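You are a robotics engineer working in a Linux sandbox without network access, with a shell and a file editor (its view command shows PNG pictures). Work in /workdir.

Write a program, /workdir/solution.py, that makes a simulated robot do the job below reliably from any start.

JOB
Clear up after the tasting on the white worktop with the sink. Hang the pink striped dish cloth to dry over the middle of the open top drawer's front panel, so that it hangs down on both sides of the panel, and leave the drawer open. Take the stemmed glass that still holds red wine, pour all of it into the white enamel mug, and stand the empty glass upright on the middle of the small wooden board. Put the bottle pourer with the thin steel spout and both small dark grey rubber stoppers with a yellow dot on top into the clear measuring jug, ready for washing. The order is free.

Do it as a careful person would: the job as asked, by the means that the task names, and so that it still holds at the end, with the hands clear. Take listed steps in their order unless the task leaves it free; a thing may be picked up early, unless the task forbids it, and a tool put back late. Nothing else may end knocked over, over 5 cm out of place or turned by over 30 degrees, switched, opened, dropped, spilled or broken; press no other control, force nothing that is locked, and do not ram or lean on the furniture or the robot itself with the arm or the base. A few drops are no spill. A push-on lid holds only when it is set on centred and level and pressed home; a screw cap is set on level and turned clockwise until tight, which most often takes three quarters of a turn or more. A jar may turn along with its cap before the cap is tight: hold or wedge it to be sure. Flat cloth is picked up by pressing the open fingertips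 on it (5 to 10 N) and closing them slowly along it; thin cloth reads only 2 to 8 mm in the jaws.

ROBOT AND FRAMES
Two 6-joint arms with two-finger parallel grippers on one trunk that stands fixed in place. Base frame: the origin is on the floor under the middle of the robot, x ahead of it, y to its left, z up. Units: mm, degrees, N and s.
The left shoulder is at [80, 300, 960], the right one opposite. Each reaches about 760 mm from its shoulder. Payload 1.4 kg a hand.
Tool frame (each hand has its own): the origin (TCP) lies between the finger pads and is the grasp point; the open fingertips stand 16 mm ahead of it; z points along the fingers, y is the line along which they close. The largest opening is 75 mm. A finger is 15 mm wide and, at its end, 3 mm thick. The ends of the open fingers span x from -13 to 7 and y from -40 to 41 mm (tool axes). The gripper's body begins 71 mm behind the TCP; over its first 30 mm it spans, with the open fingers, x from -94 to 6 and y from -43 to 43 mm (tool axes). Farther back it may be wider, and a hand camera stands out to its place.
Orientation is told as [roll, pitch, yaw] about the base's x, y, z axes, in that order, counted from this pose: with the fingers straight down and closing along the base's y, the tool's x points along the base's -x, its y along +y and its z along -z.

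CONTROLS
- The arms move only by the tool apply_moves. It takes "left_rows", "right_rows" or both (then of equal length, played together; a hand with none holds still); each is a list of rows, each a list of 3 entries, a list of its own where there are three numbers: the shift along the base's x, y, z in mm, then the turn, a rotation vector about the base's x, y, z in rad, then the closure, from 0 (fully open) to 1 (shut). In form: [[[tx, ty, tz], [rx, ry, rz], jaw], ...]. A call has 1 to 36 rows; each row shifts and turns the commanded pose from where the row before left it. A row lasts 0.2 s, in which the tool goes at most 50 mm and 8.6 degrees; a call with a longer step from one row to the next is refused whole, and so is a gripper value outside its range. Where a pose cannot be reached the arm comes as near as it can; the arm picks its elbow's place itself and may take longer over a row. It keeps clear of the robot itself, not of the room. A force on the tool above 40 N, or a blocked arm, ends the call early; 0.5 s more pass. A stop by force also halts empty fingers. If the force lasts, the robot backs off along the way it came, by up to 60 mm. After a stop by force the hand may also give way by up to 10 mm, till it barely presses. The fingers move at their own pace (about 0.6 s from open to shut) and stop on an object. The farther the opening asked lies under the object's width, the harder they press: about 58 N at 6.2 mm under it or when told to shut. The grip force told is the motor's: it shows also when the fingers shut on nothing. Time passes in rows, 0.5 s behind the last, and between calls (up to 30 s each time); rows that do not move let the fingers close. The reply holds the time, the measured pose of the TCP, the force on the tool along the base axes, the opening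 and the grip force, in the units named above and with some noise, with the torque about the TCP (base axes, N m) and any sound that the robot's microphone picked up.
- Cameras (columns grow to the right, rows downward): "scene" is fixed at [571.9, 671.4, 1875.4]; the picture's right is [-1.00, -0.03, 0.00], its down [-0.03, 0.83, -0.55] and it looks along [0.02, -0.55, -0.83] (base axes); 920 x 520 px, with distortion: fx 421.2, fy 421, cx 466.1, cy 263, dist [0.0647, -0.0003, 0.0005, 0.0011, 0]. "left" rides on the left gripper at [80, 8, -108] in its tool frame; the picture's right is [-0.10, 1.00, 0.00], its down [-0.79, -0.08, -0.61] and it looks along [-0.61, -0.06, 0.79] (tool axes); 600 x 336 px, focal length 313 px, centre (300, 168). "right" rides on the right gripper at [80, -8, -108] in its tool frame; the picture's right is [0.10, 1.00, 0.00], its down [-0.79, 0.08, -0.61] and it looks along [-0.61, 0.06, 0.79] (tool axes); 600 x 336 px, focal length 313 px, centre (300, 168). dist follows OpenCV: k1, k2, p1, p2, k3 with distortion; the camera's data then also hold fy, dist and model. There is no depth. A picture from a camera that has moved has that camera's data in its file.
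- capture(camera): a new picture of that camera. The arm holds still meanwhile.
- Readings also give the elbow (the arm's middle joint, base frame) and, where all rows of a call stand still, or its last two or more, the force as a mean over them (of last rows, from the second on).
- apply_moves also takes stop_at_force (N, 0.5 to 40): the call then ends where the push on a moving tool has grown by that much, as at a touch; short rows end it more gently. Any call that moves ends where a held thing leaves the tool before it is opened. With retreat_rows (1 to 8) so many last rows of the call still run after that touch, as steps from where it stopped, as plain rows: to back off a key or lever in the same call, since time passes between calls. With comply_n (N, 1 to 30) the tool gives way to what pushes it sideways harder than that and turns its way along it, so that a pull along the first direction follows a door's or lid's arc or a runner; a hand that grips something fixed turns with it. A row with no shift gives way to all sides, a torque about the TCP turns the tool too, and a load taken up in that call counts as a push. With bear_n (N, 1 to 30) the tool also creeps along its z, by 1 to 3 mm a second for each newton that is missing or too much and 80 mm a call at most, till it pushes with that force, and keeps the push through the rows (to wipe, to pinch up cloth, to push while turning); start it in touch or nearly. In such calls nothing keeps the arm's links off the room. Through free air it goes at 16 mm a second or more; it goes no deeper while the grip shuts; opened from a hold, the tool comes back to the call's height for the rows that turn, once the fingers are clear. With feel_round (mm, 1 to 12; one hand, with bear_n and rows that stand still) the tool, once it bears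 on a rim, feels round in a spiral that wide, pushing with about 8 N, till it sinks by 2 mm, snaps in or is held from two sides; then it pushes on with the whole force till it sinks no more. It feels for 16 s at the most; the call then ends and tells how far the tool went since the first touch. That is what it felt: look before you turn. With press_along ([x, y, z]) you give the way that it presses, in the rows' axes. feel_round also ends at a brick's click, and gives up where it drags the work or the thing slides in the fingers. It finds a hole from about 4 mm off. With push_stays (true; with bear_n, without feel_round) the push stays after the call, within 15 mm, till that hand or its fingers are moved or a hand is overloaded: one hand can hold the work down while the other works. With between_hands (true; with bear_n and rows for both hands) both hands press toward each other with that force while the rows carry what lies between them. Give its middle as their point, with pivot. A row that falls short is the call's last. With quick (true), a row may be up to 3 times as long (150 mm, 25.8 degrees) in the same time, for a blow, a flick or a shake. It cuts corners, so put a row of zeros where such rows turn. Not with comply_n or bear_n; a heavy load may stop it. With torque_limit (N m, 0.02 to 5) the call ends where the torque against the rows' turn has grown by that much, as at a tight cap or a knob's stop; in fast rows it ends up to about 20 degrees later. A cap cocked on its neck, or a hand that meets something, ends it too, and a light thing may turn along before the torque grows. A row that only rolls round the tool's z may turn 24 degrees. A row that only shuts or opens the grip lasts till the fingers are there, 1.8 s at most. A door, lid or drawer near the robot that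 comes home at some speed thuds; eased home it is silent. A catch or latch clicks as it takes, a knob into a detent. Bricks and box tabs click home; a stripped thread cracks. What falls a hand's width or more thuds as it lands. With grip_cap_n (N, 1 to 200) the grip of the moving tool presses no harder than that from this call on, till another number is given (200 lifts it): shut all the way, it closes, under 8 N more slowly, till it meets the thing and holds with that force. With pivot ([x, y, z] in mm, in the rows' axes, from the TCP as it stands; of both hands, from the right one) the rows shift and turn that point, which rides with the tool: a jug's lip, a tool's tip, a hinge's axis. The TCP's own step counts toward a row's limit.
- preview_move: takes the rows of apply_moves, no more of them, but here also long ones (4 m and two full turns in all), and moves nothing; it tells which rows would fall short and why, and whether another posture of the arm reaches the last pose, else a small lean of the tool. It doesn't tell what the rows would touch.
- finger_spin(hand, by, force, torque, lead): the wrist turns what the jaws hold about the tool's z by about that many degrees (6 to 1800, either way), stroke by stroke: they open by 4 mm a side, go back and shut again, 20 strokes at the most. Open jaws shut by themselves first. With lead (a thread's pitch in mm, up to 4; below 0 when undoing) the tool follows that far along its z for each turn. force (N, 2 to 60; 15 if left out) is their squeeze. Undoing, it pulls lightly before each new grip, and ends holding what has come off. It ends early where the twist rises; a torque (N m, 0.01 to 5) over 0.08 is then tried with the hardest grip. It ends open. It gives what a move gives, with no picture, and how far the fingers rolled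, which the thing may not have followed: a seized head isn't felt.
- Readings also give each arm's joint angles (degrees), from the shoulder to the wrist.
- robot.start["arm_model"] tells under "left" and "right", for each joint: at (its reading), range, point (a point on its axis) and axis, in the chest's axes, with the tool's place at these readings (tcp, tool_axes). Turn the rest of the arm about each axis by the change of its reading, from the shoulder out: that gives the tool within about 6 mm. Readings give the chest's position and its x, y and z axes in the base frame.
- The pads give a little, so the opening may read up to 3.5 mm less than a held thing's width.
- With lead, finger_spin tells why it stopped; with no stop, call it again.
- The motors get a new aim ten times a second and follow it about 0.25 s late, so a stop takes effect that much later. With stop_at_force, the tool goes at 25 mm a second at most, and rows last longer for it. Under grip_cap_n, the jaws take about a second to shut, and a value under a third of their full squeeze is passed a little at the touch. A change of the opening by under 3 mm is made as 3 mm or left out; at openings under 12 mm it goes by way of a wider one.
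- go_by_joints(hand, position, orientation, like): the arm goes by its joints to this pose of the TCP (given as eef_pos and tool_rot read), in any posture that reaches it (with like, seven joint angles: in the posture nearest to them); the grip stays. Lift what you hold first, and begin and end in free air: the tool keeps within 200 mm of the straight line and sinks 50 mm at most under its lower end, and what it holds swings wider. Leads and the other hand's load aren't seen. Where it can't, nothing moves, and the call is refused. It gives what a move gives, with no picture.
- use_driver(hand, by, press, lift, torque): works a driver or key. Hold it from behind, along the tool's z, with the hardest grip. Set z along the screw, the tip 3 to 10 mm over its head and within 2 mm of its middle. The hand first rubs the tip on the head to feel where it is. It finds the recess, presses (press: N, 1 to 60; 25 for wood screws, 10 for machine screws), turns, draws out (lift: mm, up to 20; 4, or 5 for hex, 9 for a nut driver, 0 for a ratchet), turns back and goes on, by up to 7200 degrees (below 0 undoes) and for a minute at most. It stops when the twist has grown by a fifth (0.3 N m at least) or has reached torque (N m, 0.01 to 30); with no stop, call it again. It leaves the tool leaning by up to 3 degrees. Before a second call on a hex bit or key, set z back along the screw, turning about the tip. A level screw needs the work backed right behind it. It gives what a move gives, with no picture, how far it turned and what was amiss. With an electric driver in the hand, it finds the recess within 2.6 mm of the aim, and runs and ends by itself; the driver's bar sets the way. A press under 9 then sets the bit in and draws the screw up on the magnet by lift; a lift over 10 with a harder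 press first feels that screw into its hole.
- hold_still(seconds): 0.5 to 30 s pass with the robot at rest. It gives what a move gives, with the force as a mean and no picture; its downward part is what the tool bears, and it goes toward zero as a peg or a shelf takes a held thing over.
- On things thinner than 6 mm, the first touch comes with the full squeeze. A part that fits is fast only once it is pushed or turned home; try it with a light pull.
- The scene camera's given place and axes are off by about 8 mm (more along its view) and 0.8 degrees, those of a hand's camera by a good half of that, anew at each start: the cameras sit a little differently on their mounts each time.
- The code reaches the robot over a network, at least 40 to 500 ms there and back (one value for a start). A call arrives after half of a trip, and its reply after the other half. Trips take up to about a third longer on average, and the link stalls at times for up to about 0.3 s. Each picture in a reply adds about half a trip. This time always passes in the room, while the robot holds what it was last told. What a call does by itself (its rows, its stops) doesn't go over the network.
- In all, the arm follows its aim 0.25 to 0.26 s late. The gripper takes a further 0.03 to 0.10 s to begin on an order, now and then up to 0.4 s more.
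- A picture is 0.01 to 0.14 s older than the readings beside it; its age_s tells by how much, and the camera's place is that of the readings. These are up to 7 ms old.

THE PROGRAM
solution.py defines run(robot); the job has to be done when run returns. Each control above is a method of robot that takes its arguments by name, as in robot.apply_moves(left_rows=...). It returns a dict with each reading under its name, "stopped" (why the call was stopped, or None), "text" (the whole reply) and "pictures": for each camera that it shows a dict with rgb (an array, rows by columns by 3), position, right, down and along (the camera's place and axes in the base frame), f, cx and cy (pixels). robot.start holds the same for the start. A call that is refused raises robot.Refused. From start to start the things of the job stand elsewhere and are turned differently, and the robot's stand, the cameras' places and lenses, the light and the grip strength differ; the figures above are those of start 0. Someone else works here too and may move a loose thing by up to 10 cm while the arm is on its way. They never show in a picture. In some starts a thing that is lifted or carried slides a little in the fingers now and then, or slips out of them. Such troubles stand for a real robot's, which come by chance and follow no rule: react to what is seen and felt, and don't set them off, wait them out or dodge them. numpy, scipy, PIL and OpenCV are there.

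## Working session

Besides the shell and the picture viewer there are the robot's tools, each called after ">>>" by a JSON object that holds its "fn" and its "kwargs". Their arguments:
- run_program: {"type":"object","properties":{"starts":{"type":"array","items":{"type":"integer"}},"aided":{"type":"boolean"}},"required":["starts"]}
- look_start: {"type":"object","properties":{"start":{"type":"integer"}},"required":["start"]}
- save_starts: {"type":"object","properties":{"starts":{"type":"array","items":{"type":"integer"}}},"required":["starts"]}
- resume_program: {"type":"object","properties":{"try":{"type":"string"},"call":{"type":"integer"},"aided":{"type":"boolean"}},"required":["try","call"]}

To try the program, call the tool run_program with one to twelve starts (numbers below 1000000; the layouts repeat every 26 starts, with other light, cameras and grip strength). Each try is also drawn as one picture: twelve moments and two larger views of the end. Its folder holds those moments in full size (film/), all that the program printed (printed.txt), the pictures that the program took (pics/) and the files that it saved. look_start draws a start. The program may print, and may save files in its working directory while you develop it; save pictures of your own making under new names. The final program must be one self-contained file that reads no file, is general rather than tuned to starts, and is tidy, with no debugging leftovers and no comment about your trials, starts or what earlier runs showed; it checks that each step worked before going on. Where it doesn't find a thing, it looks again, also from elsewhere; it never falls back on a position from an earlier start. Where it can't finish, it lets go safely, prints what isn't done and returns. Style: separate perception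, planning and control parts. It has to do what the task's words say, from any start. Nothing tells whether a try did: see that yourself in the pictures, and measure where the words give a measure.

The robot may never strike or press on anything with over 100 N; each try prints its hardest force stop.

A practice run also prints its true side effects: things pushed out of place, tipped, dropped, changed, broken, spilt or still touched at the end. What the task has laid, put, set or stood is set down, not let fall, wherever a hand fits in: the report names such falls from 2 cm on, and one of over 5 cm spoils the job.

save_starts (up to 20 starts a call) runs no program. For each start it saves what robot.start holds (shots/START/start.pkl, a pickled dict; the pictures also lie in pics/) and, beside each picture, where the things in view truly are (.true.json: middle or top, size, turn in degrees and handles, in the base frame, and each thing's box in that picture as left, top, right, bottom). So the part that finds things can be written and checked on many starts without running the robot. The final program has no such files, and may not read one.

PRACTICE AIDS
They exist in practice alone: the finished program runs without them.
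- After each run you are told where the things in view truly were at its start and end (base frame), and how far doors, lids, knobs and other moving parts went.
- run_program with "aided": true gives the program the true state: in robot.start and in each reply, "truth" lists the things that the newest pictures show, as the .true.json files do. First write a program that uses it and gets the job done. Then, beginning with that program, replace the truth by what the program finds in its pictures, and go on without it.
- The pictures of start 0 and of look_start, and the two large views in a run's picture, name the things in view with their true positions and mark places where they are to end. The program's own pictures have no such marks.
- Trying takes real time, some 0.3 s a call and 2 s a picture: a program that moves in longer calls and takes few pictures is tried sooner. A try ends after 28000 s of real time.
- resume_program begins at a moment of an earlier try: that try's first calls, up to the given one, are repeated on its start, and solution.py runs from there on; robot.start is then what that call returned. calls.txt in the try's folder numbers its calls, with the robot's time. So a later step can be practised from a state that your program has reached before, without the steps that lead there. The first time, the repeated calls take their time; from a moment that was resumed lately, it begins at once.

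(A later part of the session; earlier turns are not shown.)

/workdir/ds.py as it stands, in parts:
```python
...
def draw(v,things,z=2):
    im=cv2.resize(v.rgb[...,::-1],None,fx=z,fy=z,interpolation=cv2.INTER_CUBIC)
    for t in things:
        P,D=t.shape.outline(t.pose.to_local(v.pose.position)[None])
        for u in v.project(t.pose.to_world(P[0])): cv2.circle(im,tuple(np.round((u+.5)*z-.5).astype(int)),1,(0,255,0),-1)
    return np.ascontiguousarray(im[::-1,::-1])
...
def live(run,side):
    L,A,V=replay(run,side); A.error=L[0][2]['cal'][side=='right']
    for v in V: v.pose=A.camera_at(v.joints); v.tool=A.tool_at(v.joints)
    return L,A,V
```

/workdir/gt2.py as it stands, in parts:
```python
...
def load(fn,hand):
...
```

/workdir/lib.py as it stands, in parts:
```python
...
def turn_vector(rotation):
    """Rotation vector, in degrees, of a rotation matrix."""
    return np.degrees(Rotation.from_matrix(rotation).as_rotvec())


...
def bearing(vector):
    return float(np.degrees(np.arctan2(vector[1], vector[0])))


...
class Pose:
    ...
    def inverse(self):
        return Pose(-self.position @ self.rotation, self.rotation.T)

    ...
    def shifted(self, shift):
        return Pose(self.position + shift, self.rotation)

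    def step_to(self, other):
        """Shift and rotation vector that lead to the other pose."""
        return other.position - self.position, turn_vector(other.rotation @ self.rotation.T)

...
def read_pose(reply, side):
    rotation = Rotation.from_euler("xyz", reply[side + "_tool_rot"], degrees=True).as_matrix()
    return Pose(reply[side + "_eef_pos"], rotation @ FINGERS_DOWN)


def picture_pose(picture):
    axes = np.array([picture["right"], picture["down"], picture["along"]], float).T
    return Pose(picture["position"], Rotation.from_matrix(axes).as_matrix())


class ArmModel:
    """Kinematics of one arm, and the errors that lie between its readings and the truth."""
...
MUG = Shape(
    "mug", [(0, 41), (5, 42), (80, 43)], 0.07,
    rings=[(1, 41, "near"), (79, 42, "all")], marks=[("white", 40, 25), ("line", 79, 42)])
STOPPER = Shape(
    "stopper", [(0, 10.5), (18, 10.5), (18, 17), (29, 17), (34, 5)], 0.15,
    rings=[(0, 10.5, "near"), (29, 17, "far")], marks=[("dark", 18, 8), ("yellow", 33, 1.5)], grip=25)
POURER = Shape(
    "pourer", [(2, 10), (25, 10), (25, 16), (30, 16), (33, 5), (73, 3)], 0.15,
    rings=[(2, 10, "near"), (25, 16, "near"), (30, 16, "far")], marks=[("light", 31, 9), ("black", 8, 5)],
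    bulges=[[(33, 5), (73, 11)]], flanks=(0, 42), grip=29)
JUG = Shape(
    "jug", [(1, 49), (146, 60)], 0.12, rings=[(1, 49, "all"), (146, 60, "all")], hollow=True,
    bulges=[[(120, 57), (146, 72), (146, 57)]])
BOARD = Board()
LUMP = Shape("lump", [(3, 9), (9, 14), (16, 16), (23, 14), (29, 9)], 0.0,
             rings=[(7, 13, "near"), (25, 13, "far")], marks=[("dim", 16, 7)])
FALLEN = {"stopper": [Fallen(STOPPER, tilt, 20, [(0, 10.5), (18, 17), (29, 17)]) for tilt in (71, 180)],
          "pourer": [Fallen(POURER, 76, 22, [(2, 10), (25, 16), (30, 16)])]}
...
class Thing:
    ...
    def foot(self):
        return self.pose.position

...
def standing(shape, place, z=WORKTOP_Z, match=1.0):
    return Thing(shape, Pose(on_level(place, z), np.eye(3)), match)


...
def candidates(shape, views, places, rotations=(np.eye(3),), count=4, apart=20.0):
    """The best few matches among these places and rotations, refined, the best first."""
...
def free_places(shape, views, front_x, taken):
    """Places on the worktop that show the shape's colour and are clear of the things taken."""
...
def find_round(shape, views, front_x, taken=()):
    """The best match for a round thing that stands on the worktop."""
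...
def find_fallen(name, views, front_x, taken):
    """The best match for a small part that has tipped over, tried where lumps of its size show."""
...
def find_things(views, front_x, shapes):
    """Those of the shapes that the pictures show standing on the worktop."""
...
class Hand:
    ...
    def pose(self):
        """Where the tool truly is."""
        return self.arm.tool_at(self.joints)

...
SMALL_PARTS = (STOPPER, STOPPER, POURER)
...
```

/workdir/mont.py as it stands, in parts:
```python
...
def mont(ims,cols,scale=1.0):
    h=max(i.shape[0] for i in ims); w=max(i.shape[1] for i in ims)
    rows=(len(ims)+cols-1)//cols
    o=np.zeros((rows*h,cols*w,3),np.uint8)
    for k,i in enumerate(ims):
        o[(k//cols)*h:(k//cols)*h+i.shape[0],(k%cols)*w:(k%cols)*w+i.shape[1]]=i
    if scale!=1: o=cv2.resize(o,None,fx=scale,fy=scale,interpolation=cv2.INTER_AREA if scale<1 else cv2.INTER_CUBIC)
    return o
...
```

```bash
cd /workdir; for s in 230 231 233; do echo == $s; cat runs/018_start$s/printed.txt; cut -c1-260 runs/018_start$s/detail.txt; done; ls runs/018_start231 runs/018_start231/pics | head -100; cat ds.py mont.py e24.py
```

```text
== 230
fake cloth at row 26 of 36
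fake glass rows 4
Trouble: the glass slipped in the fingers.
Trouble: the stopper is no longer where it was found.
  [note] 162 heard: thud
fake pourer 4 7
Trouble: the pourer slipped in the fingers.
Trouble: the stopper slipped in the fingers.
Trouble: a small part was not found.
['putting the pourer and the stoppers into the jug']
fakes {'cloth': 0.745063494834356, 'glass': 4, 'part': (1, 4)}
 #27 get_bearings 577.0 [ 473.7 -208.7  878. ] glass[650. 201. 910.]0.14 mug[766. 189. 910.]0.10 board[659.  43. 910.]0.42 stopper[610. 341. 910.]0.38 stopper[610. 281. 910.]0.34 pourer[686. 311. 910.]0.28 jug[627. 459. 910.]0.20
 #41 set_opening 2.2 err [ 1.9 -1.5  2.7]
 #46 set_opening 60.1 err [ 1.3 -2.2 -0.2]
 #49 hanging_cloth (146.0, -22.0)
 #52 sight glass [ 0.1 -0.8 -0.9] 0.25
 #54 sight glass [ 0.4 -0.8 -1.7] 0.24
 #56 set_opening 62.7 err [ 0.3 -0.3  1.7]
 #59 move err [ 2.4  0.2 14.1] at [ 653.  200. 1052.] e100
 #62 set_opening 74.8 err [ 1.3 -0.8  3. ]
 #75 survey jug[627. 459. 910.]0.20 mug[766. 191. 910.]0.13 board[658.  43. 910.]0.44 glass[649. 200. 910.]0.16 stopper[611. 341. 910.]0.38 stopper[610. 281. 910.]0.36 pourer[686. 311. 910.]0.29
 #78 sight glass [ 0.7  2.6 -0.6] 0.24
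 #80 sight glass [ 1.1  2.6 -1.3] 0.25
 #82 set_opening 62.7 err [0.7 2.  1.2]
 #84 sight_in_hand 1.00 [0. 0. 0.] 0
 #86 sight_in_hand 1.00 [0. 0. 0.] 0
 #87 is_in_place mug True
 #109 move err [-0.1 -0.4 -7.3] at [ 760.  139. 1066.] e61
 #112 sight_in_hand 1.00 [0. 0. 0.] 0
 #113 is_in_place board True
 #116 set_opening 75.0 err [-0.7 -1.6  3.2]
 #127 survey glass[658.  46. 920.]0.17 jug[629. 460. 910.]0.21 mug[764. 192. 910.]0.14 board[658.  43. 910.]0.41 stopper[611. 340. 910.]0.38 stopper[610. 281. 910.]0.36 pourer[687. 311. 910.]0.31
 #129 sight stopper [-8.9 -7.2  9. ] 0.01
 #141 survey glass[658.  46. 920.]0.17 jug[629. 460. 910.]0.25 mug[766. 190. 910.]0.15 board[658.  43. 910.]0.44 stopper[614. 190. 910.]0.41 stopper[611. 340. 910.]0.39 pourer[686. 311. 910.]0.30
 #149 survey glass[658.  46. 920.]0.17 jug[629. 460. 910.]0.22 mug[765. 191. 910.]0.15 board[658.  43. 910.]0.41 stopper[611. 340. 910.]0.38 stopper[612. 191. 910.]0.37 pourer[687. 311. 910.]0.31
 #151 sight stopper [0.8 1.5 0.9] 0.35
 #153 set_opening 24.0 err [3.9 0.5 2.7]
 #156 is_in_place jug True
 #162 set_opening 41.1 err [0.9 0.9 1.3]
 #172 survey glass[658.  46. 920.]0.17 jug[629. 459. 910.]0.20 mug[764. 190. 910.]0.15 board[658.  43. 910.]0.42 stopper[611. 340. 910.]0.38 pourer[687. 311. 910.]0.31
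 #175 sight pourer [-0.1  1.8 -0.7] 0.27
 #177 set_opening 30.8 err [2.1 0.6 1.9]
 #180 set_opening 52.1 err [-1.2  0.8  1.8]
 #200 survey glass[658.  46. 920.]0.17 jug[630. 460. 910.]0.20 mug[765. 190. 910.]0.16 board[658.  43. 910.]0.40 stopper[611. 341. 910.]0.29
 #216 survey glass[658.  46. 920.]0.17 jug[629. 460. 910.]0.20 mug[766. 191. 910.]0.18 board[658.  44. 910.]0.41 stopper[610. 340. 910.]0.31
 #218 sight stopper [ 0.3 -0.7 -1.8] 0.23
 #223 set_opening 30.8 err [2.3 0.3 1.2]
 #226 set_opening 52.1 err [2.8 1.4 0.9]
 #246 survey glass[658.  46. 920.]0.17 jug[631. 461. 910.]0.19 mug[766. 192. 910.]0.16 board[659.  43. 910.]0.41
 #262 survey glass[658.  46. 920.]0.17 jug[629. 461. 910.]0.20 mug[766. 191. 910.]0.16 board[658.  44. 910.]0.41
== 231
fake cloth at row 13 of 36
Trouble: the cloth does not hang over the middle of the panel.
Trouble: the cloth is no longer where it was found.
Trouble: the cloth is no longer where it was found.
Trouble: the cloth is no longer where it was found.
fake glass rows 2
Trouble: the glass slipped in the fingers.
Trouble: the stopper is no longer where it was found.
  [note] 206 heard: thud
fake pourer 3 7
Trouble: the pourer slipped in the fingers.
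["hanging the cloth over the drawer's panel"]
fakes {'cloth': 0.3673783421898823, 'glass': 2, 'part': (1, 3)}
 #27 get_bearings 577.0 [ 471.7 -212.   878. ] glass[649. 199. 910.]0.20 mug[768. 187. 910.]0.14 board[635.  52. 910.]0.40 stopper[610. 338. 910.]0.42 stopper[609. 278. 910.]0.40 pourer[685. 308. 910.]0.29 jug[629. 456. 910.]0.23
 #39 set_opening 2.2 err [ 1.9 -1.8  4.3]
 #44 set_opening 60.0 err [ 1.9 -1.1  0. ]
 #47 hanging_cloth (0.0, 0.0)
 #93 sight glass [ 0.6 -0.6 -3.4] 0.24
 #95 sight glass [ 1.1 -0.6 -4.2] 0.19
 #97 set_opening 63.6 err [0.5 0.3 1.1]
 #102 set_opening 74.9 err [-0.4  0.1  0.7]
 #115 survey jug[629. 458. 910.]0.23 mug[765. 188. 910.]0.18 board[636.  53. 910.]0.39 glass[642. 200. 910.]0.18 stopper[611. 338. 910.]0.38 stopper[609. 279. 910.]0.36 pourer[686. 309. 910.]0.29
 #118 sight glass [ 1.2  1.9 -3.1] 0.24
 #120 sight glass [ 1.2  1.  -3.2] 0.23
 #122 set_opening 62.9 err [0.1 0.5 1.6]
 #124 sight_in_hand 1.00 [0. 0. 0.] 0
 #127 sight_in_hand 1.00 [0. 0. 0.] 0
 #128 is_in_place mug True
 #155 sight_in_hand 1.00 [0. 0. 0.] 0
 #156 is_in_place board True
 #159 set_opening 74.9 err [-0.6 -0.1 -3.4]
 #170 survey glass[637.  54. 920.]0.14 jug[630. 458. 910.]0.24 mug[768. 188. 910.]0.18 board[635.  51. 910.]0.37 stopper[610. 278. 910.]0.40 stopper[610. 338. 910.]0.38 pourer[686. 308. 910.]0.31
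 #172 sight stopper [12.4 -0.4 11.6] 0.12
 #184 survey glass[637.  54. 920.]0.14 jug[627. 456. 910.]0.25 mug[766. 188. 910.]0.20 board[635.  52. 910.]0.39 stopper[610. 338. 910.]0.40 stopper[609. 278. 910.]0.39 pourer[685. 308. 910.]0.29
 #192 survey glass[637.  54. 920.]0.14 jug[630. 458. 910.]0.24 mug[766. 187. 910.]0.21 board[635.  51. 910.]0.37 stopper[610. 278. 910.]0.41 stopper[610. 338. 910.]0.39 pourer[687. 308. 910.]0.30
 #197 sight stopper [5.1 0.6 3.4] 0.45
 #199 set_opening 23.0 err [ 0.5 -1.4 -2.3]
 #202 is_in_place jug True
 #206 set_opening 41.0 err [-0.1  1.6  2. ]
 #216 survey glass[637.  54. 920.]0.14 jug[629. 457. 910.]0.23 mug[767. 187. 910.]0.20 board[635.  51. 910.]0.36 stopper[610. 338. 910.]0.40 pourer[686. 308. 910.]0.29
 #218 sight pourer [-0.1  2.6 -0.6] 0.22
 #222 set_opening 31.0 err [ 0.3 -0.7  1.2]
 #225 move err [-0.8  0.1 12.4] at [675. 305. 949.] e39
 #228 set_opening 51.6 err [-2.2 -0.1 -6.3]
 #241 survey glass[637.  54. 920.]0.14 jug[629. 458. 910.]0.23 mug[765. 188. 910.]0.19 board[635.  52. 910.]0.39 stopper[611. 338. 910.]0.38 pourer[680. 315. 910.]0.30
 #249 survey glass[637.  54. 920.]0.14 jug[629. 457. 910.]0.23 mug[765. 188. 910.]0.21 board[635.  52. 910.]0.37 stopper[610. 338. 910.]0.40 pourer[680. 314. 910.]0.33
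 #251 sight pourer [0.5 2.5 1. ] 0.27
 #254 set_opening 30.7 err [-0.4  0.2 -3.6]
 #257 is_in_place jug True
 #263 set_opening 40.8 err [ 0.   0.8 -0.2]
 #273 survey glass[637.  54. 920.]0.14 jug[630. 458. 910.]0.21 mug[768. 187. 910.]0.20 board[636.  51. 910.]0.39 stopper[610. 338. 910.]0.41
 #275 sight stopper [-1.4  2.2 -0.6] 0.45
 #277 set_opening 22.8 err [2.1 1.7 1.8]
 #280 is_in_place jug True
 #287 set_opening 40.8 err [-0.3 -0.6 -4.9]
 #297 survey glass[637.  54. 920.]0.14 jug[630. 458. 910.]0.23 mug[767. 187. 910.]0.24 board[635.  51. 910.]0.38
== 233
fake cloth at row 7 of 36
Trouble: the cloth does not hang over the middle of the panel.
Trouble: the cloth does not hang over the middle of the panel.
Trouble: the cloth was not found on the worktop.
Trouble: the cloth was not found on the worktop.
fake glass rows 4
Trouble: the glass slipped in the fingers.
fake stopper 5 7
Trouble: the stopper slipped in the fingers.
  [note] 217 heard: thud
["hanging the cloth over the drawer's panel"]
fakes {'cloth': 0.21236245218806415, 'glass': 4, 'part': (0, 5)}
 #27 get_bearings 578.0 [ 472.  -209.3  878. ] glass[651. 200. 910.]0.19 mug[770. 189. 910.]0.16 board[699.  21. 910.]0.45 stopper[611. 340. 910.]0.38 stopper[611. 280. 910.]0.39 pourer[687. 310. 910.]0.31 jug[628. 458. 910.]0.24
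 #41 set_opening 2.4 err [ 2.6 -0.   3.8]
 #46 set_opening 60.0 err [ 1.3 -1.8  0.1]
 #49 hanging_cloth (0.0, 0.0)
 #62 set_opening 3.0 err [ 2.7 -0.2  3.1]
 #66 set_opening 60.0 err [1.7 0.4 2.2]
 #69 hanging_cloth (82.0, -8.0)
 #97 sight glass [-0.2 -0.8 -0.1] 0.30
 #99 sight glass [ 0.2  0.  -0.8] 0.28
 #101 set_opening 62.4 err [ 0.8 -0.4  0.6]
 #104 move err [ 1.2 -0.9 14.7] at [ 654.  199. 1053.] e99
 #107 set_opening 74.7 err [ 0.1 -0.9  1.5]
 #120 survey jug[629. 459. 910.]0.23 mug[769. 189. 910.]0.17 board[699.  21. 910.]0.46 glass[649. 199. 910.]0.18 stopper[611. 280. 910.]0.39 stopper[611. 340. 910.]0.38 pourer[687. 310. 910.]0.30
 #123 sight glass [0.4 1.7 0.2] 0.21
 #125 sight glass [ 0.6  1.7 -0.6] 0.21
 #127 set_opening 62.4 err [0.5 0.9 1.2]
 #129 sight_in_hand 1.00 [0. 0. 0.] 0
 #131 sight_in_hand 1.00 [0. 0. 0.] 0
 #132 is_in_place mug True
 #147 move err [ 1.   0.2 -7.2] at [ 760.  134. 1074.] e67
 #158 move err [-0.3  0.1 -7.2] at [ 764.  135. 1066.] e58
 #162 sight_in_hand 1.00 [0. 0. 0.] 0
 #163 is_in_place board True
 #164 move err [-1.4 -0.8  7.1] at [ 701.   21. 1017.] e70
 #166 set_opening 75.0 err [-1.3 -0.6  1.2]
 #177 survey glass[697.  21. 920.]0.18 jug[629. 459. 910.]0.24 mug[769. 189. 910.]0.21 board[698.  21. 910.]0.44 stopper[611. 280. 910.]0.41 stopper[611. 340. 910.]0.39 pourer[689. 310. 910.]0.33
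 #179 sight stopper [-0.2  0.4 -0.7] 0.40
 #182 set_opening 23.1 err [ 0.3 -0.1 -3.8]
 #185 set_opening 51.9 err [0.9 1.6 6.6]
 #197 survey glass[697.  21. 920.]0.18 jug[628. 459. 910.]0.24 mug[768. 189. 910.]0.18 board[699.  21. 910.]0.47 stopper[603. 289. 910.]0.38 stopper[612. 340. 910.]0.38 pourer[687. 311. 910.]0.31
 #205 survey glass[697.  21. 920.]0.18 jug[628. 458. 910.]0.24 mug[768. 189. 910.]0.19 board[698.  21. 910.]0.45 stopper[604. 289. 910.]0.40 stopper[611. 340. 910.]0.40 pourer[688. 309. 910.]0.33
 #207 sight stopper [-0.2  1.1  1.6] 0.36
 #209 set_opening 22.8 err [ 0.2  1.  -0.6]
 #212 is_in_place jug True
 #217 set_opening 40.8 err [-1.  -0.6  2.7]
 #227 survey glass[697.  21. 920.]0.18 jug[628. 458. 910.]0.24 mug[768. 189. 910.]0.21 board[698.  21. 910.]0.44 stopper[611. 339. 910.]0.40 pourer[689. 310. 910.]0.33
 #229 sight pourer [-0.   2.6 -0.6] 0.26
 #231 set_opening 30.9 err [ 0.6 -0.4  2.6]
 #234 is_in_place jug True
 #239 set_opening 40.8 err [-0.9  0.3 -2.3]
 #250 survey glass[697.  21. 920.]0.18 jug[629. 459. 910.]0.21 mug[769. 189. 910.]0.22 board[698.  21. 910.]0.44 stopper[611. 340. 910.]0.39
 #253 sight stopper [-1.6  2.2 -1.5] 0.38
 #255 set_opening 23.4 err [4.6 0.1 5. ]
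 #258 is_in_place jug True
 #266 set_opening 40.8 err [ 0.2  0.8 -6. ]
 #276 survey glass[697.  21. 920.]0.18 jug[630. 460. 910.]0.21 mug[769. 189. 910.]0.22 board[699.  21. 910.]0.45
runs/018_start231:
calls.txt
detail.txt
film
film.png
log.pkl
pics
printed.txt
solution.py

runs/018_start231/pics:
000_left.json
000_left.png
000_right.json
000_right.png
000_scene.json
000_scene.png
005_left.json
005_left.png
007_left.json
007_left.png
010_left.json
010_left.png
012_left.json
012_left.png
014_left.json
014_left.png
017_left.json
017_left.png
020_left.json
020_left.png
024_right.json
024_right.png
026_right.json
026_right.png
029_right.json
029_right.png
031_right.json
031_right.png
034_right.json
034_right.png
037_right.json
037_right.png
039_right.json
039_right.png
042_right.json
042_right.png
044_right.json
044_right.png
061_right.json
061_right.png
064_right.json
064_right.png
066_right.json
066_right.png
068_right.json
068_right.png
071_right.json
071_right.png
073_right.json
073_right.png
076_right.json
076_right.png
078_right.json
078_right.png
081_right.json
081_right.png
083_right.json
083_right.png
085_right.json
085_right.png
088_right.json
088_right.png
090_right.json
090_right.png
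092_right.json
092_right.png
095_right.json
095_right.png
097_right.json
097_right.png
099_right.json
099_right.png
102_right.json
102_right.png
104_right.json
104_right.png
106_right.json
106_right.png
109_right.json
109_right.png
111_right.json
111_right.png
116_left.json
116_left.png
118_left.json
118_left.png
130_left.json
130_left.png
133_left.json
import pickle,glob,sys,time,numpy as np,cv2
from lib import *
from mont import mont
np.set_printoptions(precision=1,suppress=True,linewidth=190)
def replay(run,side,upto=None):
    L=pickle.load(open(run+'/log.pkl','rb')); A=ArmModel(L[0][2],side); V=[]; last=L[0][2]
    for i,(n,k,r) in enumerate(L[:upto]):
        if side+'_width' in r: last=r
        if n=='capture' and k['camera']==side:
            p=r['pictures'][side]; q=A.joints_of_picture(p,np.array(last[side+'_joint angles'])[A.JOINTS])
            v=View(p,q,A.camera_at(q)); v.call=i; v.width=last[side+'_width']; v.truth=r.get('truth')
            for part in gripper_parts(v.width): v.hide(A.tool_at(q).to_world(part),3)
            V.append(v)
    return L,A,V
def truth(L):
    T={}
    for t in L[0][2]['truth']: T.setdefault(t['name'],[]).append(np.array(t['centre'],float))
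    return dict(glass=T['used tasting glass'][0],mug=T['enamel mug'][0]-[16,0,0],board=T['wooden box lid'][0],stoppers=sorted(T['vacuum stopper'],key=lambda c:c[1]),pourer=T['bottle pourer'][0],jug=T['measuring jug'][0]-[0,15,0],cloth=T['dish cloth'][0],drawer=T['top drawer'][0])
RUNS=sorted(glob.glob('runs/010_*'))
def stage1(run,side):
    import os
    L,A,V=replay(run,side); f=f'{run}/cal_{side}.pkl'
    if os.path.exists(f):
        A.error,tips=pickle.load(open(f,'rb'))
        for v in V: v.pose=A.camera_at(v.joints)
    else:
        tips=calibrate_arm(A,V); pickle.dump((A.error,tips),open(f,'wb'))
    return L,A,V,tips
def draw(v,things,z=2):
    im=cv2.resize(v.rgb[...,::-1],None,fx=z,fy=z,interpolation=cv2.INTER_CUBIC)
    for t in things:
        P,D=t.shape.outline(t.pose.to_local(v.pose.position)[None])
        for u in v.project(t.pose.to_world(P[0])): cv2.circle(im,tuple(np.round((u+.5)*z-.5).astype(int)),1,(0,255,0),-1)
    return np.ascontiguousarray(im[::-1,::-1])
def stage2(run,side):
    L,A,V=replay(run,side); A.error=pickle.load(open(run+'/cal2.pkl','rb'))[side=='right']
    for v in V: v.pose=A.camera_at(v.joints)
    return L,A,V
def live(run,side):
    L,A,V=replay(run,side); A.error=L[0][2]['cal'][side=='right']
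    for v in V: v.pose=A.camera_at(v.joints); v.tool=A.tool_at(v.joints)
    return L,A,V
import sys,cv2,numpy as np
def mont(ims,cols,scale=1.0):
    h=max(i.shape[0] for i in ims); w=max(i.shape[1] for i in ims)
    rows=(len(ims)+cols-1)//cols
    o=np.zeros((rows*h,cols*w,3),np.uint8)
    for k,i in enumerate(ims):
        o[(k//cols)*h:(k//cols)*h+i.shape[0],(k%cols)*w:(k%cols)*w+i.shape[1]]=i
    if scale!=1: o=cv2.resize(o,None,fx=scale,fy=scale,interpolation=cv2.INTER_AREA if scale<1 else cv2.INTER_CUBIC)
    return o
if __name__=='__main__':
    out=sys.argv[1]; cols=int(sys.argv[2]); sc=float(sys.argv[3])
    ims=[]
    for f in sys.argv[4:]:
        i=cv2.imread(f); cv2.putText(i,f[-28:],(3,12),0,0.4,(0,255,0),1); ims.append(i)
    cv2.imwrite(out,mont(ims,cols,sc))
from ds import *
run=sys.argv[1]; L,A,V=live(run,'left'); a=int(sys.argv[2])
W=[v for v in V if v.call>=a][:4]
for t in W[-1].truth:
    if any(w in t['name'] for w in('stopper','pourer')): print({k:v for k,v in t.items() if k!='box'})
ims=[]
for v in W:
    c=v.project(np.array([630,320,925.])); x=int(np.clip(c[0]-130,0,340)); y=int(np.clip(c[1]-75,0,186))
    ims.append(cv2.resize(v.rgb[y:y+150,x:x+260,::-1][::-1,::-1],None,fx=2.4,fy=2.4,interpolation=cv2.INTER_CUBIC))
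cv2.imwrite('v/a.png',mont(ims,2))
```

```bash
cd /workdir; cat > e26.py <<'E'
from ds import *
run=sys.argv[1]; side=sys.argv[2]; L,A,V=live(run,side); calls=list(map(int,sys.argv[3:]))
ims=[]
for c in calls:
    v=[v for v in V if v.call>=c][0]
    im=np.ascontiguousarray(v.rgb[::-1,::-1,::-1]); cv2.putText(im,str(v.call),(3,14),0,0.5,(0,255,0),1); ims.append(im)
cv2.imwrite('v/a.png',mont(ims,2))
E
python3 e26.py runs/018_start231 right 47 49 51 53 55 57; cp v/a.png v/b.png;  python3 e24.py runs/018_start230 181; cp v/a.png v/c.png; python3 e24.py runs/018_start230 228
```

```text
{'name': 'vacuum stopper', 'centre': [640.0, 454.0, 932.0], 'size': [34.0, 34.0, 34.0], 'yaw': 86.0, 'tilt': 70, 'foot_top_z': [904.0, 960.0]}
{'name': 'vacuum stopper', 'centre': [610.0, 340.0, 927.0], 'size': [34.0, 34.0, 34.0], 'yaw': 0.0, 'tilt': 0, 'foot_top_z': [910.0, 944.0]}
{'name': 'bottle pourer', 'centre': [617.0, 314.0, 928.0], 'size': [32.0, 32.0, 71.0], 'yaw': 39.0, 'tilt': 76, 'foot_top_z': [902.0, 955.0]}
{'name': 'vacuum stopper', 'centre': [640.0, 454.0, 932.0], 'size': [34.0, 34.0, 34.0], 'yaw': 86.0, 'tilt': 70, 'foot_top_z': [904.0, 960.0]}
{'name': 'vacuum stopper', 'centre': [630.0, 355.0, 927.0], 'size': [34.0, 34.0, 34.0], 'yaw': 46.0, 'tilt': 90, 'foot_top_z': [903.0, 950.0]}
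{'name': 'bottle pourer', 'centre': [643.0, 334.0, 927.0], 'size': [32.0, 32.0, 71.0], 'yaw': 108.0, 'tilt': 84, 'foot_top_z': [905.0, 950.0]}
```

View /workdir/v/b.png

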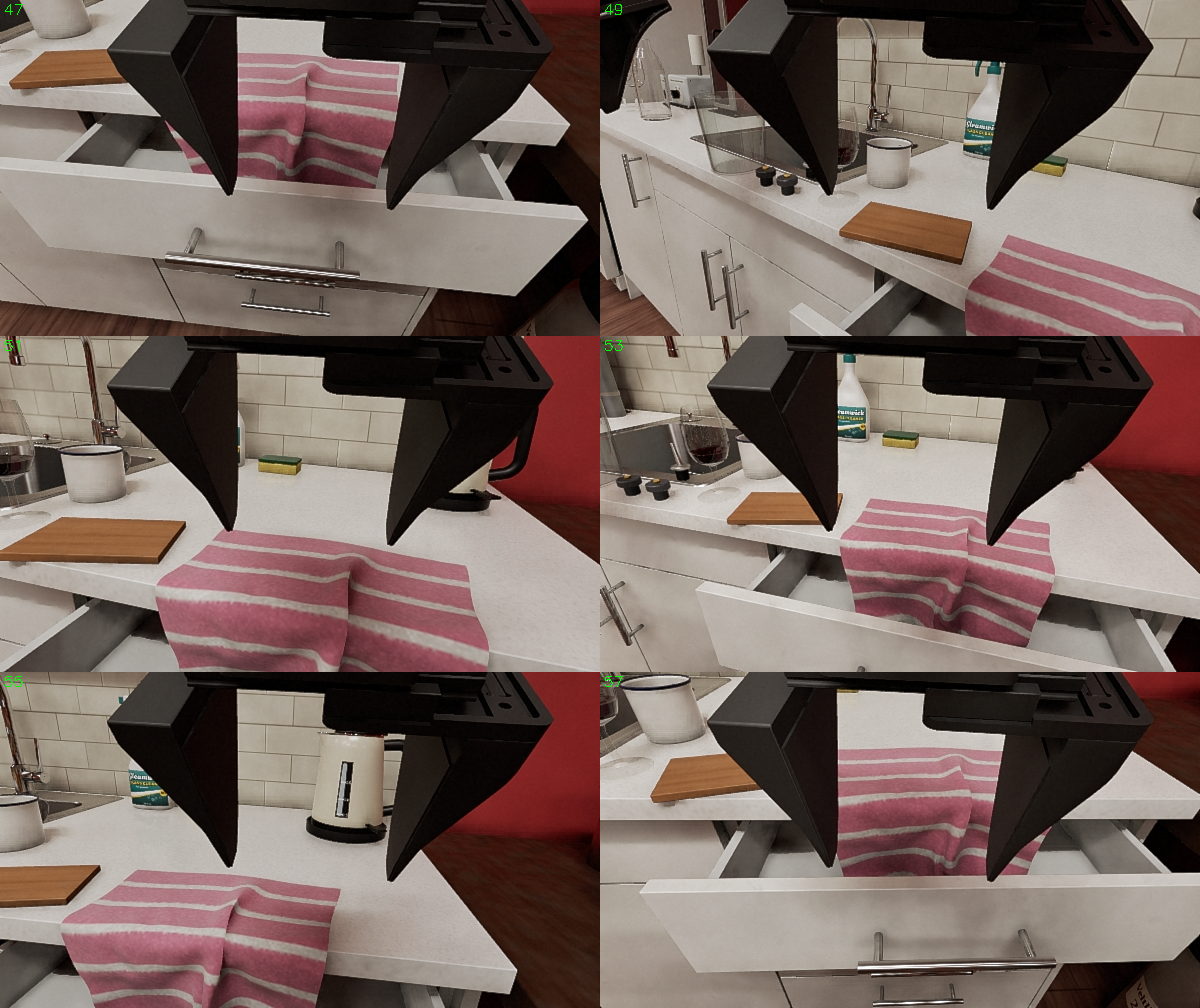

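View /workdir/v/c.png

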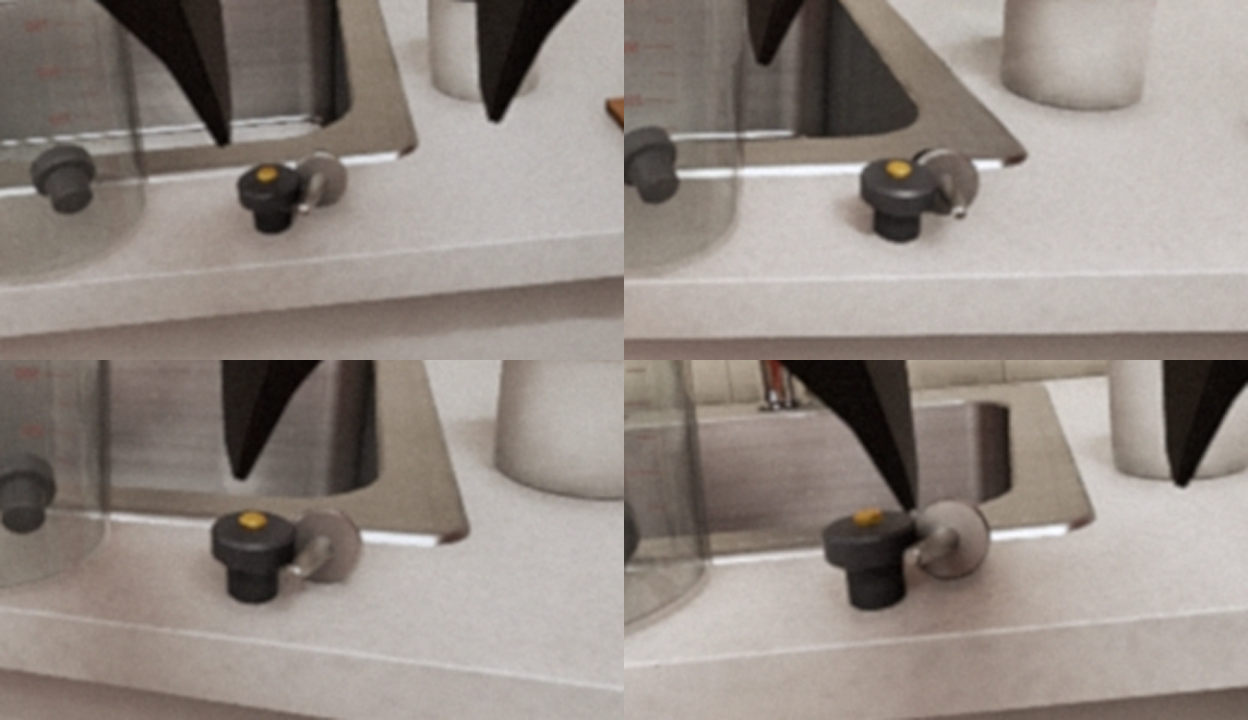

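View /workdir/v/a.png

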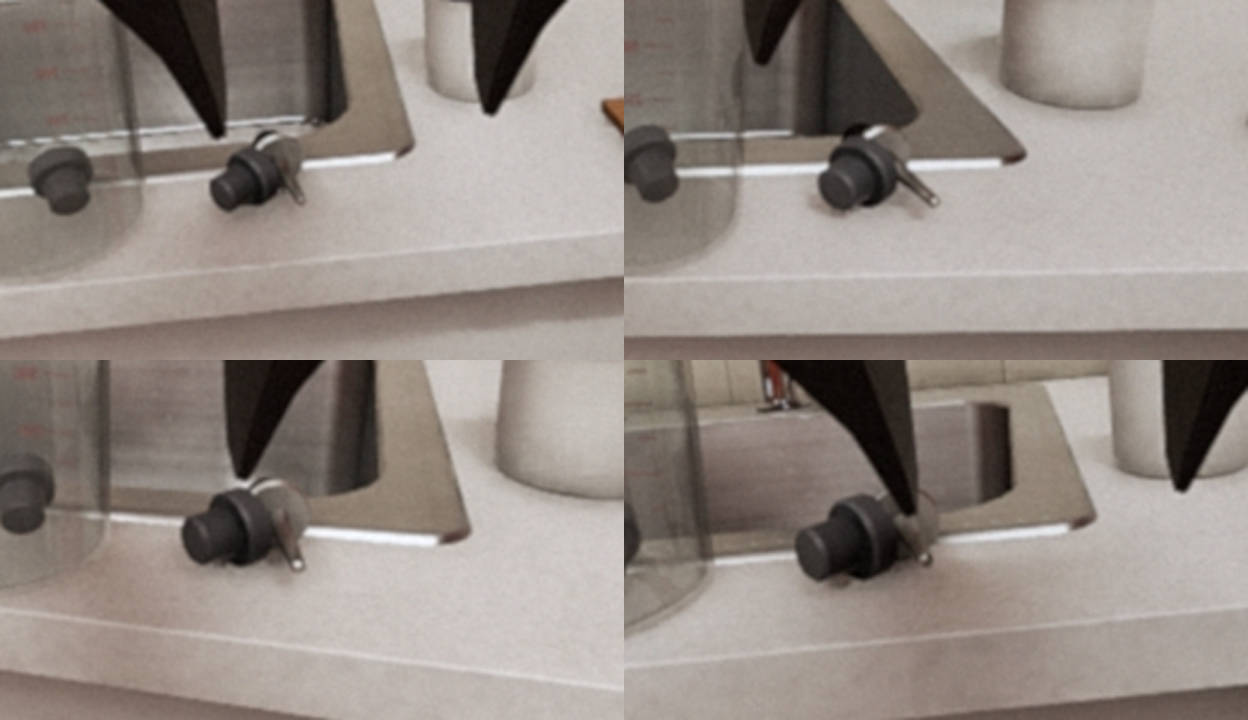

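```bash
cd /workdir; cat > e27.py <<'E'
from ds import *
import lib
def th(t): return f'{t.shape.name}{t.foot.round()}{t.match:.2f}' + (f'(tilt {turn_vector(t.shape.frame.rotation)[1]:.0f} yaw {bearing(t.pose.rotation[:,0]):.0f})' if isinstance(t.shape, Fallen) else '')
run=sys.argv[1]; L,A,V=live(run,'left')
for spec in sys.argv[2:]:
    a,b=map(int,spec.split('-'))
    W=[v for v in V if a<=v.call<=b]; print(len(W),'views')
    for t in W[-1].truth or []:
        if any(w in t['name'] for w in('stopper','pourer')): print({k:v for k,v in t.items() if k in('name','centre','yaw','tilt')})
    t0=time.time()
    things=find_things(W,577.,[JUG,MUG,BOARD]+list(SMALL_PARTS)); print(' '.join(map(th,things)))
    lumps = candidates(LUMP, W, free_places(LUMP, W, 577., things), count=6); print(' '.join(map(th,lumps)))
    for n in FALLEN: print(th(find_fallen(n,W,577.,things)), 'standing', th(find_round({'stopper':STOPPER,'pourer':POURER}[n],W,577.,things)))
    print(time.time()-t0)
E
timeout 500 python3 -u e27.py runs/018_start230 181-200 201-216 228-246 247-262
```

```text
10 views
{'name': 'vacuum stopper', 'centre': [640.0, 454.0, 932.0], 'yaw': 86.0, 'tilt': 70}
{'name': 'vacuum stopper', 'centre': [610.0, 340.0, 927.0], 'yaw': 0.0, 'tilt': 0}
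{'name': 'bottle pourer', 'centre': [617.0, 314.0, 928.0], 'yaw': 39.0, 'tilt': 76}
jug[631. 460. 910.]0.19 mug[765. 190. 910.]0.15 board[658.  43. 910.]0.40 stopper[610. 341. 910.]0.29
lump[619. 314. 910.]0.15 lump[706. 356. 910.]0.09 lump[709. 320. 910.]0.08 lump[707. 388. 910.]0.08 lump[621. 108. 910.]0.07 lump[672. 272. 910.]0.07
stopper[714. 321. 910.]0.11(tilt 71 yaw 160) standing stopper[  0.   0. 910.]0.00
pourer[629. 315. 910.]0.15(tilt 76 yaw 174) standing pourer[717. 356. 910.]0.03
43.42538285255432
8 views
{'name': 'vacuum stopper', 'centre': [640.0, 454.0, 932.0], 'yaw': 86.0, 'tilt': 70}
{'name': 'vacuum stopper', 'centre': [610.0, 340.0, 927.0], 'yaw': 0.0, 'tilt': 0}
{'name': 'bottle pourer', 'centre': [617.0, 314.0, 928.0], 'yaw': 39.0, 'tilt': 76}
jug[629. 460. 910.]0.20 mug[766. 191. 910.]0.18 board[658.  44. 910.]0.41 stopper[610. 341. 910.]0.31
lump[624. 315. 910.]0.14 lump[707. 354. 910.]0.09 lump[704. 614. 910.]0.09 lump[712. 321. 910.]0.08 lump[704. 388. 910.]0.08 lump[672. 272. 910.]0.06
stopper[713. 322. 910.]0.11(tilt 71 yaw 160) standing stopper[  0.   0. 910.]0.00
pourer[630. 315. 910.]0.17(tilt 76 yaw 174) standing pourer[711. 603. 910.]0.03
36.34243988990784
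10 views
{'name': 'vacuum stopper', 'centre': [640.0, 454.0, 932.0], 'yaw': 86.0, 'tilt': 70}
{'name': 'vacuum stopper', 'centre': [630.0, 355.0, 927.0], 'yaw': 46.0, 'tilt': 90}
{'name': 'bottle pourer', 'centre': [643.0, 334.0, 927.0], 'yaw': 108.0, 'tilt': 84}
jug[630. 460. 910.]0.19 mug[766. 192. 910.]0.15 board[659.  43. 910.]0.41
lump[627. 358. 910.]0.24 lump[634. 350. 910.]0.19 lump[710. 320. 910.]0.09 lump[671. 272. 910.]0.08 lump[705. 391. 910.]0.08 lump[706. 347. 910.]0.07
stopper[636. 349. 910.]0.17(tilt 71 yaw 154) standing stopper[904.  49. 910.]0.01
pourer[633. 357. 910.]0.18(tilt 76 yaw 180) standing pourer[641. 343. 910.]0.05
47.9408802986145
8 views
{'name': 'vacuum stopper', 'centre': [640.0, 454.0, 932.0], 'yaw': 86.0, 'tilt': 70}
{'name': 'vacuum stopper', 'centre': [630.0, 355.0, 927.0], 'yaw': 46.0, 'tilt': 90}
{'name': 'bottle pourer', 'centre': [643.0, 334.0, 927.0], 'yaw': 108.0, 'tilt': 84}
jug[629. 461. 910.]0.20 mug[766. 191. 910.]0.16 board[658.  44. 910.]0.41
lump[627. 357. 910.]0.26 lump[635. 350. 910.]0.19 lump[711. 320. 910.]0.09 lump[703. 613. 910.]0.09 lump[671. 273. 910.]0.07 lump[710. 355. 910.]0.07
stopper[631. 354. 910.]0.16(tilt 71 yaw 160) standing stopper[915.  31. 910.]0.01
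pourer[638. 351. 910.]0.18(tilt 76 yaw 180) standing pourer[642. 339. 910.]0.05
33.425228118896484
```

```bash
cd /workdir; cat > e28.py <<'E'
from ds import *
run=sys.argv[1]; L,A,V=live(run,'left'); ims=[]
for c in map(int,sys.argv[2:]):
    v=[v for v in V if v.call>=c][0]
    T=[standing(STOPPER if 'stop' in t['name'] else POURER,t['centre']) for t in v.truth if 'stopper' in t['name'] or 'pourer' in t['name']]
    print(v.call,[t.foot for t in T],v.tool.position,v.joints,L[v.call][2]['pictures']['left'].get('age_s'))
    for i in range(v.call-4,v.call):
        n,k,r=L[i]; print('   ',i,n,len(k.get('left_rows',[])),r.get('left_eef_pos'),r.get('left_tool_rot'),r.get('left_joint angles'))
    ims.append(draw(v,T,1))
cv2.imwrite('v/a.png',mont(ims,2))
E
python3 e28.py runs/018_start231 172 197
```

```text
172 [array([610., 280., 910.]), array([610., 340., 910.]), array([687., 310., 910.])] [597.  303.5 968. ] [ -7.2  49.8  38.1  70.5  55.5 -62.1] 0.117
    168 capture 0 None None None
    169 apply_moves 6 [478.8, 192.4, 1074.1] [-1.5, -45.6, -3.9] [16.4, 5.6, 0.0, 86.4, 42.8, 97.4, 8.8]
    170 capture 0 None None None
    171 apply_moves 13 [594.6, 305.6, 974.2] [5.8, -39.6, -63.7] [-7.3, 49.8, 0.0, 38.2, 70.4, 55.5, -62.1]
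197 [array([610., 280., 910.]), array([610., 340., 910.]), array([687., 310., 910.])] [595.9 302.9 967.8] [ -7.4  49.3  39.3  69.9  55.  -62. ] 0.125
    193 apply_moves 13 [591.3, 306.6, 972.0] [5.4, -39.4, -63.5] [-7.4, 48.9, 0.0, 40.3, 69.7, 55.5, -62.4]
    194 apply_moves 5 [596.2, 306.5, 980.0] [6.3, -39.8, -64.4] [-7.4, 51.0, 0.0, 34.9, 72.4, 55.2, -62.6]
    195 apply_moves 5 [593.1, 305.4, 968.8] [4.2, -39.4, -63.0] [-7.4, 51.2, 0.0, 36.6, 72.1, 55.2, -62.5]
    196 apply_moves 5 [593.1, 304.8, 974.4] [5.4, -40.1, -63.5] [-7.4, 49.3, 0.0, 39.4, 69.9, 54.9, -62.0]
```

View /workdir/v/a.png

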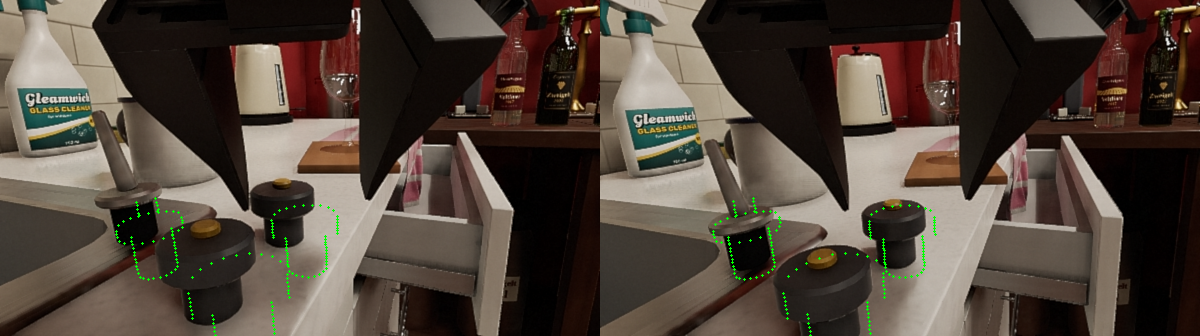

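```bash
cd /workdir; cat > e29.py <<'E'
from ds import *
run=sys.argv[1]; L,A,V=live(run,'left')
a,b=[[v for v in V if v.call>=int(c)][0] for c in sys.argv[2:4]]
print(a.pose.position,b.pose.position,a.pose.step_to(b.pose))
for c in (a.call,b.call):
    print(L[c-1][2]['time'],L[c][2].get('time'),L[c][2]['text'][:300]); print(L[c-1][2]['text'][:600])
print(np.array([np.r_[r[0],np.degrees(r[1])] for r in L[a.call-1][1]['left_rows']]))
cv2.imwrite('v/a.png',np.vstack([cv2.resize(v.rgb[::-1,::-1,::-1],None,fx=1.5,fy=1.5) for v in (a,b)]))
E
python3 e29.py runs/018_start231 172 197
```

```text
[547.2 421.3 999. ] [545.9 421.  997.7] (array([-1.3, -0.3, -1.3]), array([-0.6,  0.1,  0.1]))
355.3 None taken
time: 355.3
left_eef_pos: [594.6, 305.6, 974.2]
left_tool_rot: [5.8, -39.6, -63.7]
left_force: [-12.2, -2.6, -4.5]
left_ft_torque: [0.04, -0.01, 0.05]
left_width: 52.1
left_finger_force: 0.0
left_joint angles: [-7.3, 49.8, 0.0, 38.2, 70.4, 55.5, -62.1]
left_elbow: [280.0, 328.0, 1130.2]
right_eef_pos: [497.3, -153.6, 1058.2]
right_tool_rot: [2.0, -42.0, 39.8]
right_force: [-0.7, -0.1, 0.5]
right_ft_torque: [-0.01, 0.02, -0.01]
right_width: 45.1
right_finger_force: 0.0
right_joint angles: [13.5, 17.7, 0.0, 72.8, 51.4, 70.8, -20.4]
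right_elbow: [158.0, -276.9, 1211.0]
left joints allow a turn ab
405.0 None taken
time: 405.0
left_eef_pos: [593.1, 304.8, 974.4]
left_tool_rot: [5.4, -40.1, -63.5]
left_force: [2.3, -0.2, -1.5]
left_ft_torque: [0.08, -0.02, -0.04]
left_width: 52.1
left_finger_force: 0.0
left_joint angles: [-7.4, 49.3, 0.0, 39.4, 69.9, 54.9, -62.0]
left_elbow: [278.0, 328.0, 1131.9]
right_eef_pos: [497.3, -153.6, 1057.7]
right_tool_rot: [2.1, -42.0, 39.9]
right_force: [0.2, 0.0, -0.4]
right_ft_torque: [-0.03, 0.0, 0.0]
right_width: 45.1
right_finger_force: 0.0
right_joint angles: [13.5, 17.8, 0.0, 72.8, 51.4, 70.8, -20.5]
right_elbow: [157.9, -276.0, 1211.0]
left joints allow a turn about t
[[  5.3   5.6  -5.4   0.3  -0.1  -2.2]
 [  7.2   8.   -7.8   0.6   0.2  -3.6]
 [ 13.5  11.3  -5.    0.7  -0.6  -5.4]
 [ 12.1  11.6  -9.    0.9  -0.   -5.4]
 [  9.2  11.8 -11.7   0.9   0.9  -5.4]
 [ 11.5  11.4 -10.2   0.8   0.2  -5.5]
 [ 11.5  11.3 -10.4   0.8   0.2  -5.5]
 [ 11.4  11.2 -10.5   0.8   0.3  -5.5]
 [ 11.3  11.1 -10.7   0.7   0.3  -5.5]
 [ 11.1  11.  -10.8   0.7   0.3  -5.5]
 [  7.3   7.3  -7.2   0.4   0.2  -3.7]
 [  3.6   3.6  -3.6   0.2   0.1  -1.9]
 [  0.    0.    0.    0.    0.    0. ]]
```

View /workdir/v/a.png

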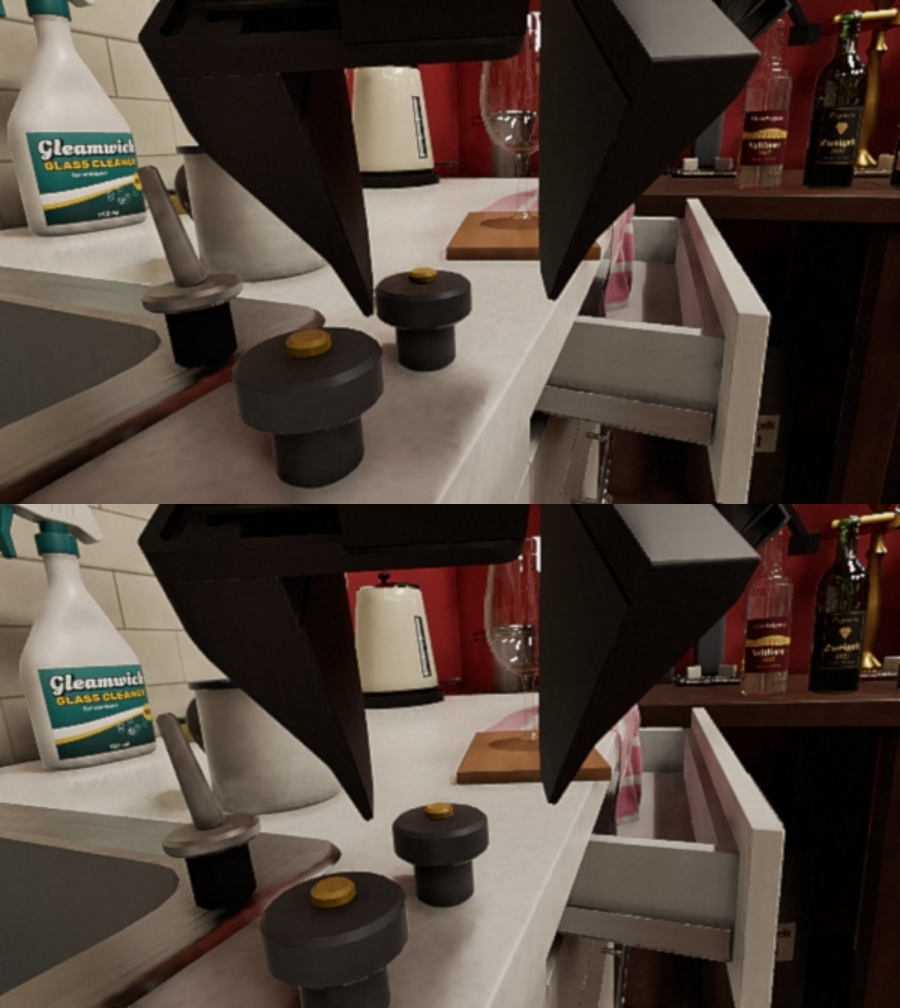

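```bash
cd /workdir; cat > e30.py <<'E'
from ds import *
for run in sorted(glob.glob('runs/014_*')+glob.glob('runs/018_*')):
    L=pickle.load(open(run+'/log.pkl','rb')); out=[]; ages=[]
    A={s:ArmModel(L[0][2],s) for s in('left','right')}
    for i,(n,k,r) in enumerate(L):
        if n=='capture' and L[i-1][0]=='apply_moves' and k['camera']+'_rows' in L[i-1][1]:
            s=k['camera']; p=r['pictures'][s]; a=A[s]
            cam=picture_pose(p).shifted(-a.reading_bias)@a.mount.inverse()
            sh,sw=read_pose(L[i-1][2],s).step_to(cam)
            out.append((np.linalg.norm(sh),np.linalg.norm(sw),np.linalg.norm(L[i-1][2][s+'_force']),i)); ages.append(p['age_s'])
    o=np.array(out); print(run,len(o),'shift',np.round(np.percentile(o[:,0],[50,80,95,100]),1).tolist(),'turn',np.round(np.percentile(o[:,1],[50,80,95,100]),2).tolist(),'age',np.round(np.mean(ages),3),'worst',o[np.argsort(-o[:,0])[:4],3])
    if '231' in run: print(o[o[:,3]==172])
E
python3 e30.py
```

```text
runs/014_start208 66 shift [0.3, 0.5, 0.6, 0.9] turn [0.11, 0.13, 0.16, 0.17] age 0.037 worst [176.  52. 242.  35.]
runs/014_start209 45 shift [0.4, 0.6, 0.6, 0.7] turn [0.08, 0.11, 0.14, 0.16] age 0.042 worst [162. 114.  52. 139.]
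runs/014_start210 45 shift [0.3, 0.5, 0.6, 0.7] turn [0.1, 0.13, 0.18, 0.19] age 0.084 worst [ 98. 125. 176.  12.]
runs/014_start211 45 shift [0.5, 0.6, 0.8, 0.9] turn [0.07, 0.11, 0.12, 0.15] age 0.04 worst [27. 92. 31. 25.]
runs/014_start212 46 shift [0.3, 0.4, 0.5, 0.7] turn [0.07, 0.11, 0.15, 0.2] age 0.029 worst [  8. 129. 146.  27.]
runs/014_start213 45 shift [0.3, 0.4, 0.6, 1.0] turn [0.08, 0.14, 0.17, 0.21] age 0.089 worst [31. 21. 50. 19.]
runs/014_start215 45 shift [0.4, 0.5, 0.6, 1.9] turn [0.09, 0.14, 0.17, 0.34] age 0.039 worst [105.   8. 120.  94.]
runs/014_start216 53 shift [0.3, 0.4, 0.6, 0.6] turn [0.05, 0.08, 0.11, 0.14] age 0.04 worst [100.  77.  29. 110.]
runs/018_start230 90 shift [0.3, 0.4, 0.5, 0.8] turn [0.09, 0.11, 0.12, 0.15] age 0.033 worst [184.  71. 200.  54.]
runs/018_start231 96 shift [0.5, 0.6, 0.8, 1.3] turn [0.06, 0.09, 0.11, 0.18] age 0.123 worst [16. 12. 75. 67.]
[[  0.8   0.1  13.3 172. ]]
runs/018_start232 79 shift [0.3, 0.4, 0.7, 1.2] turn [0.08, 0.11, 0.13, 0.15] age 0.097 worst [231.  25. 255.  89.]
runs/018_start233 81 shift [0.3, 0.5, 0.7, 0.7] turn [0.1, 0.13, 0.16, 0.2] age 0.039 worst [179.  29.  71.  51.]
```

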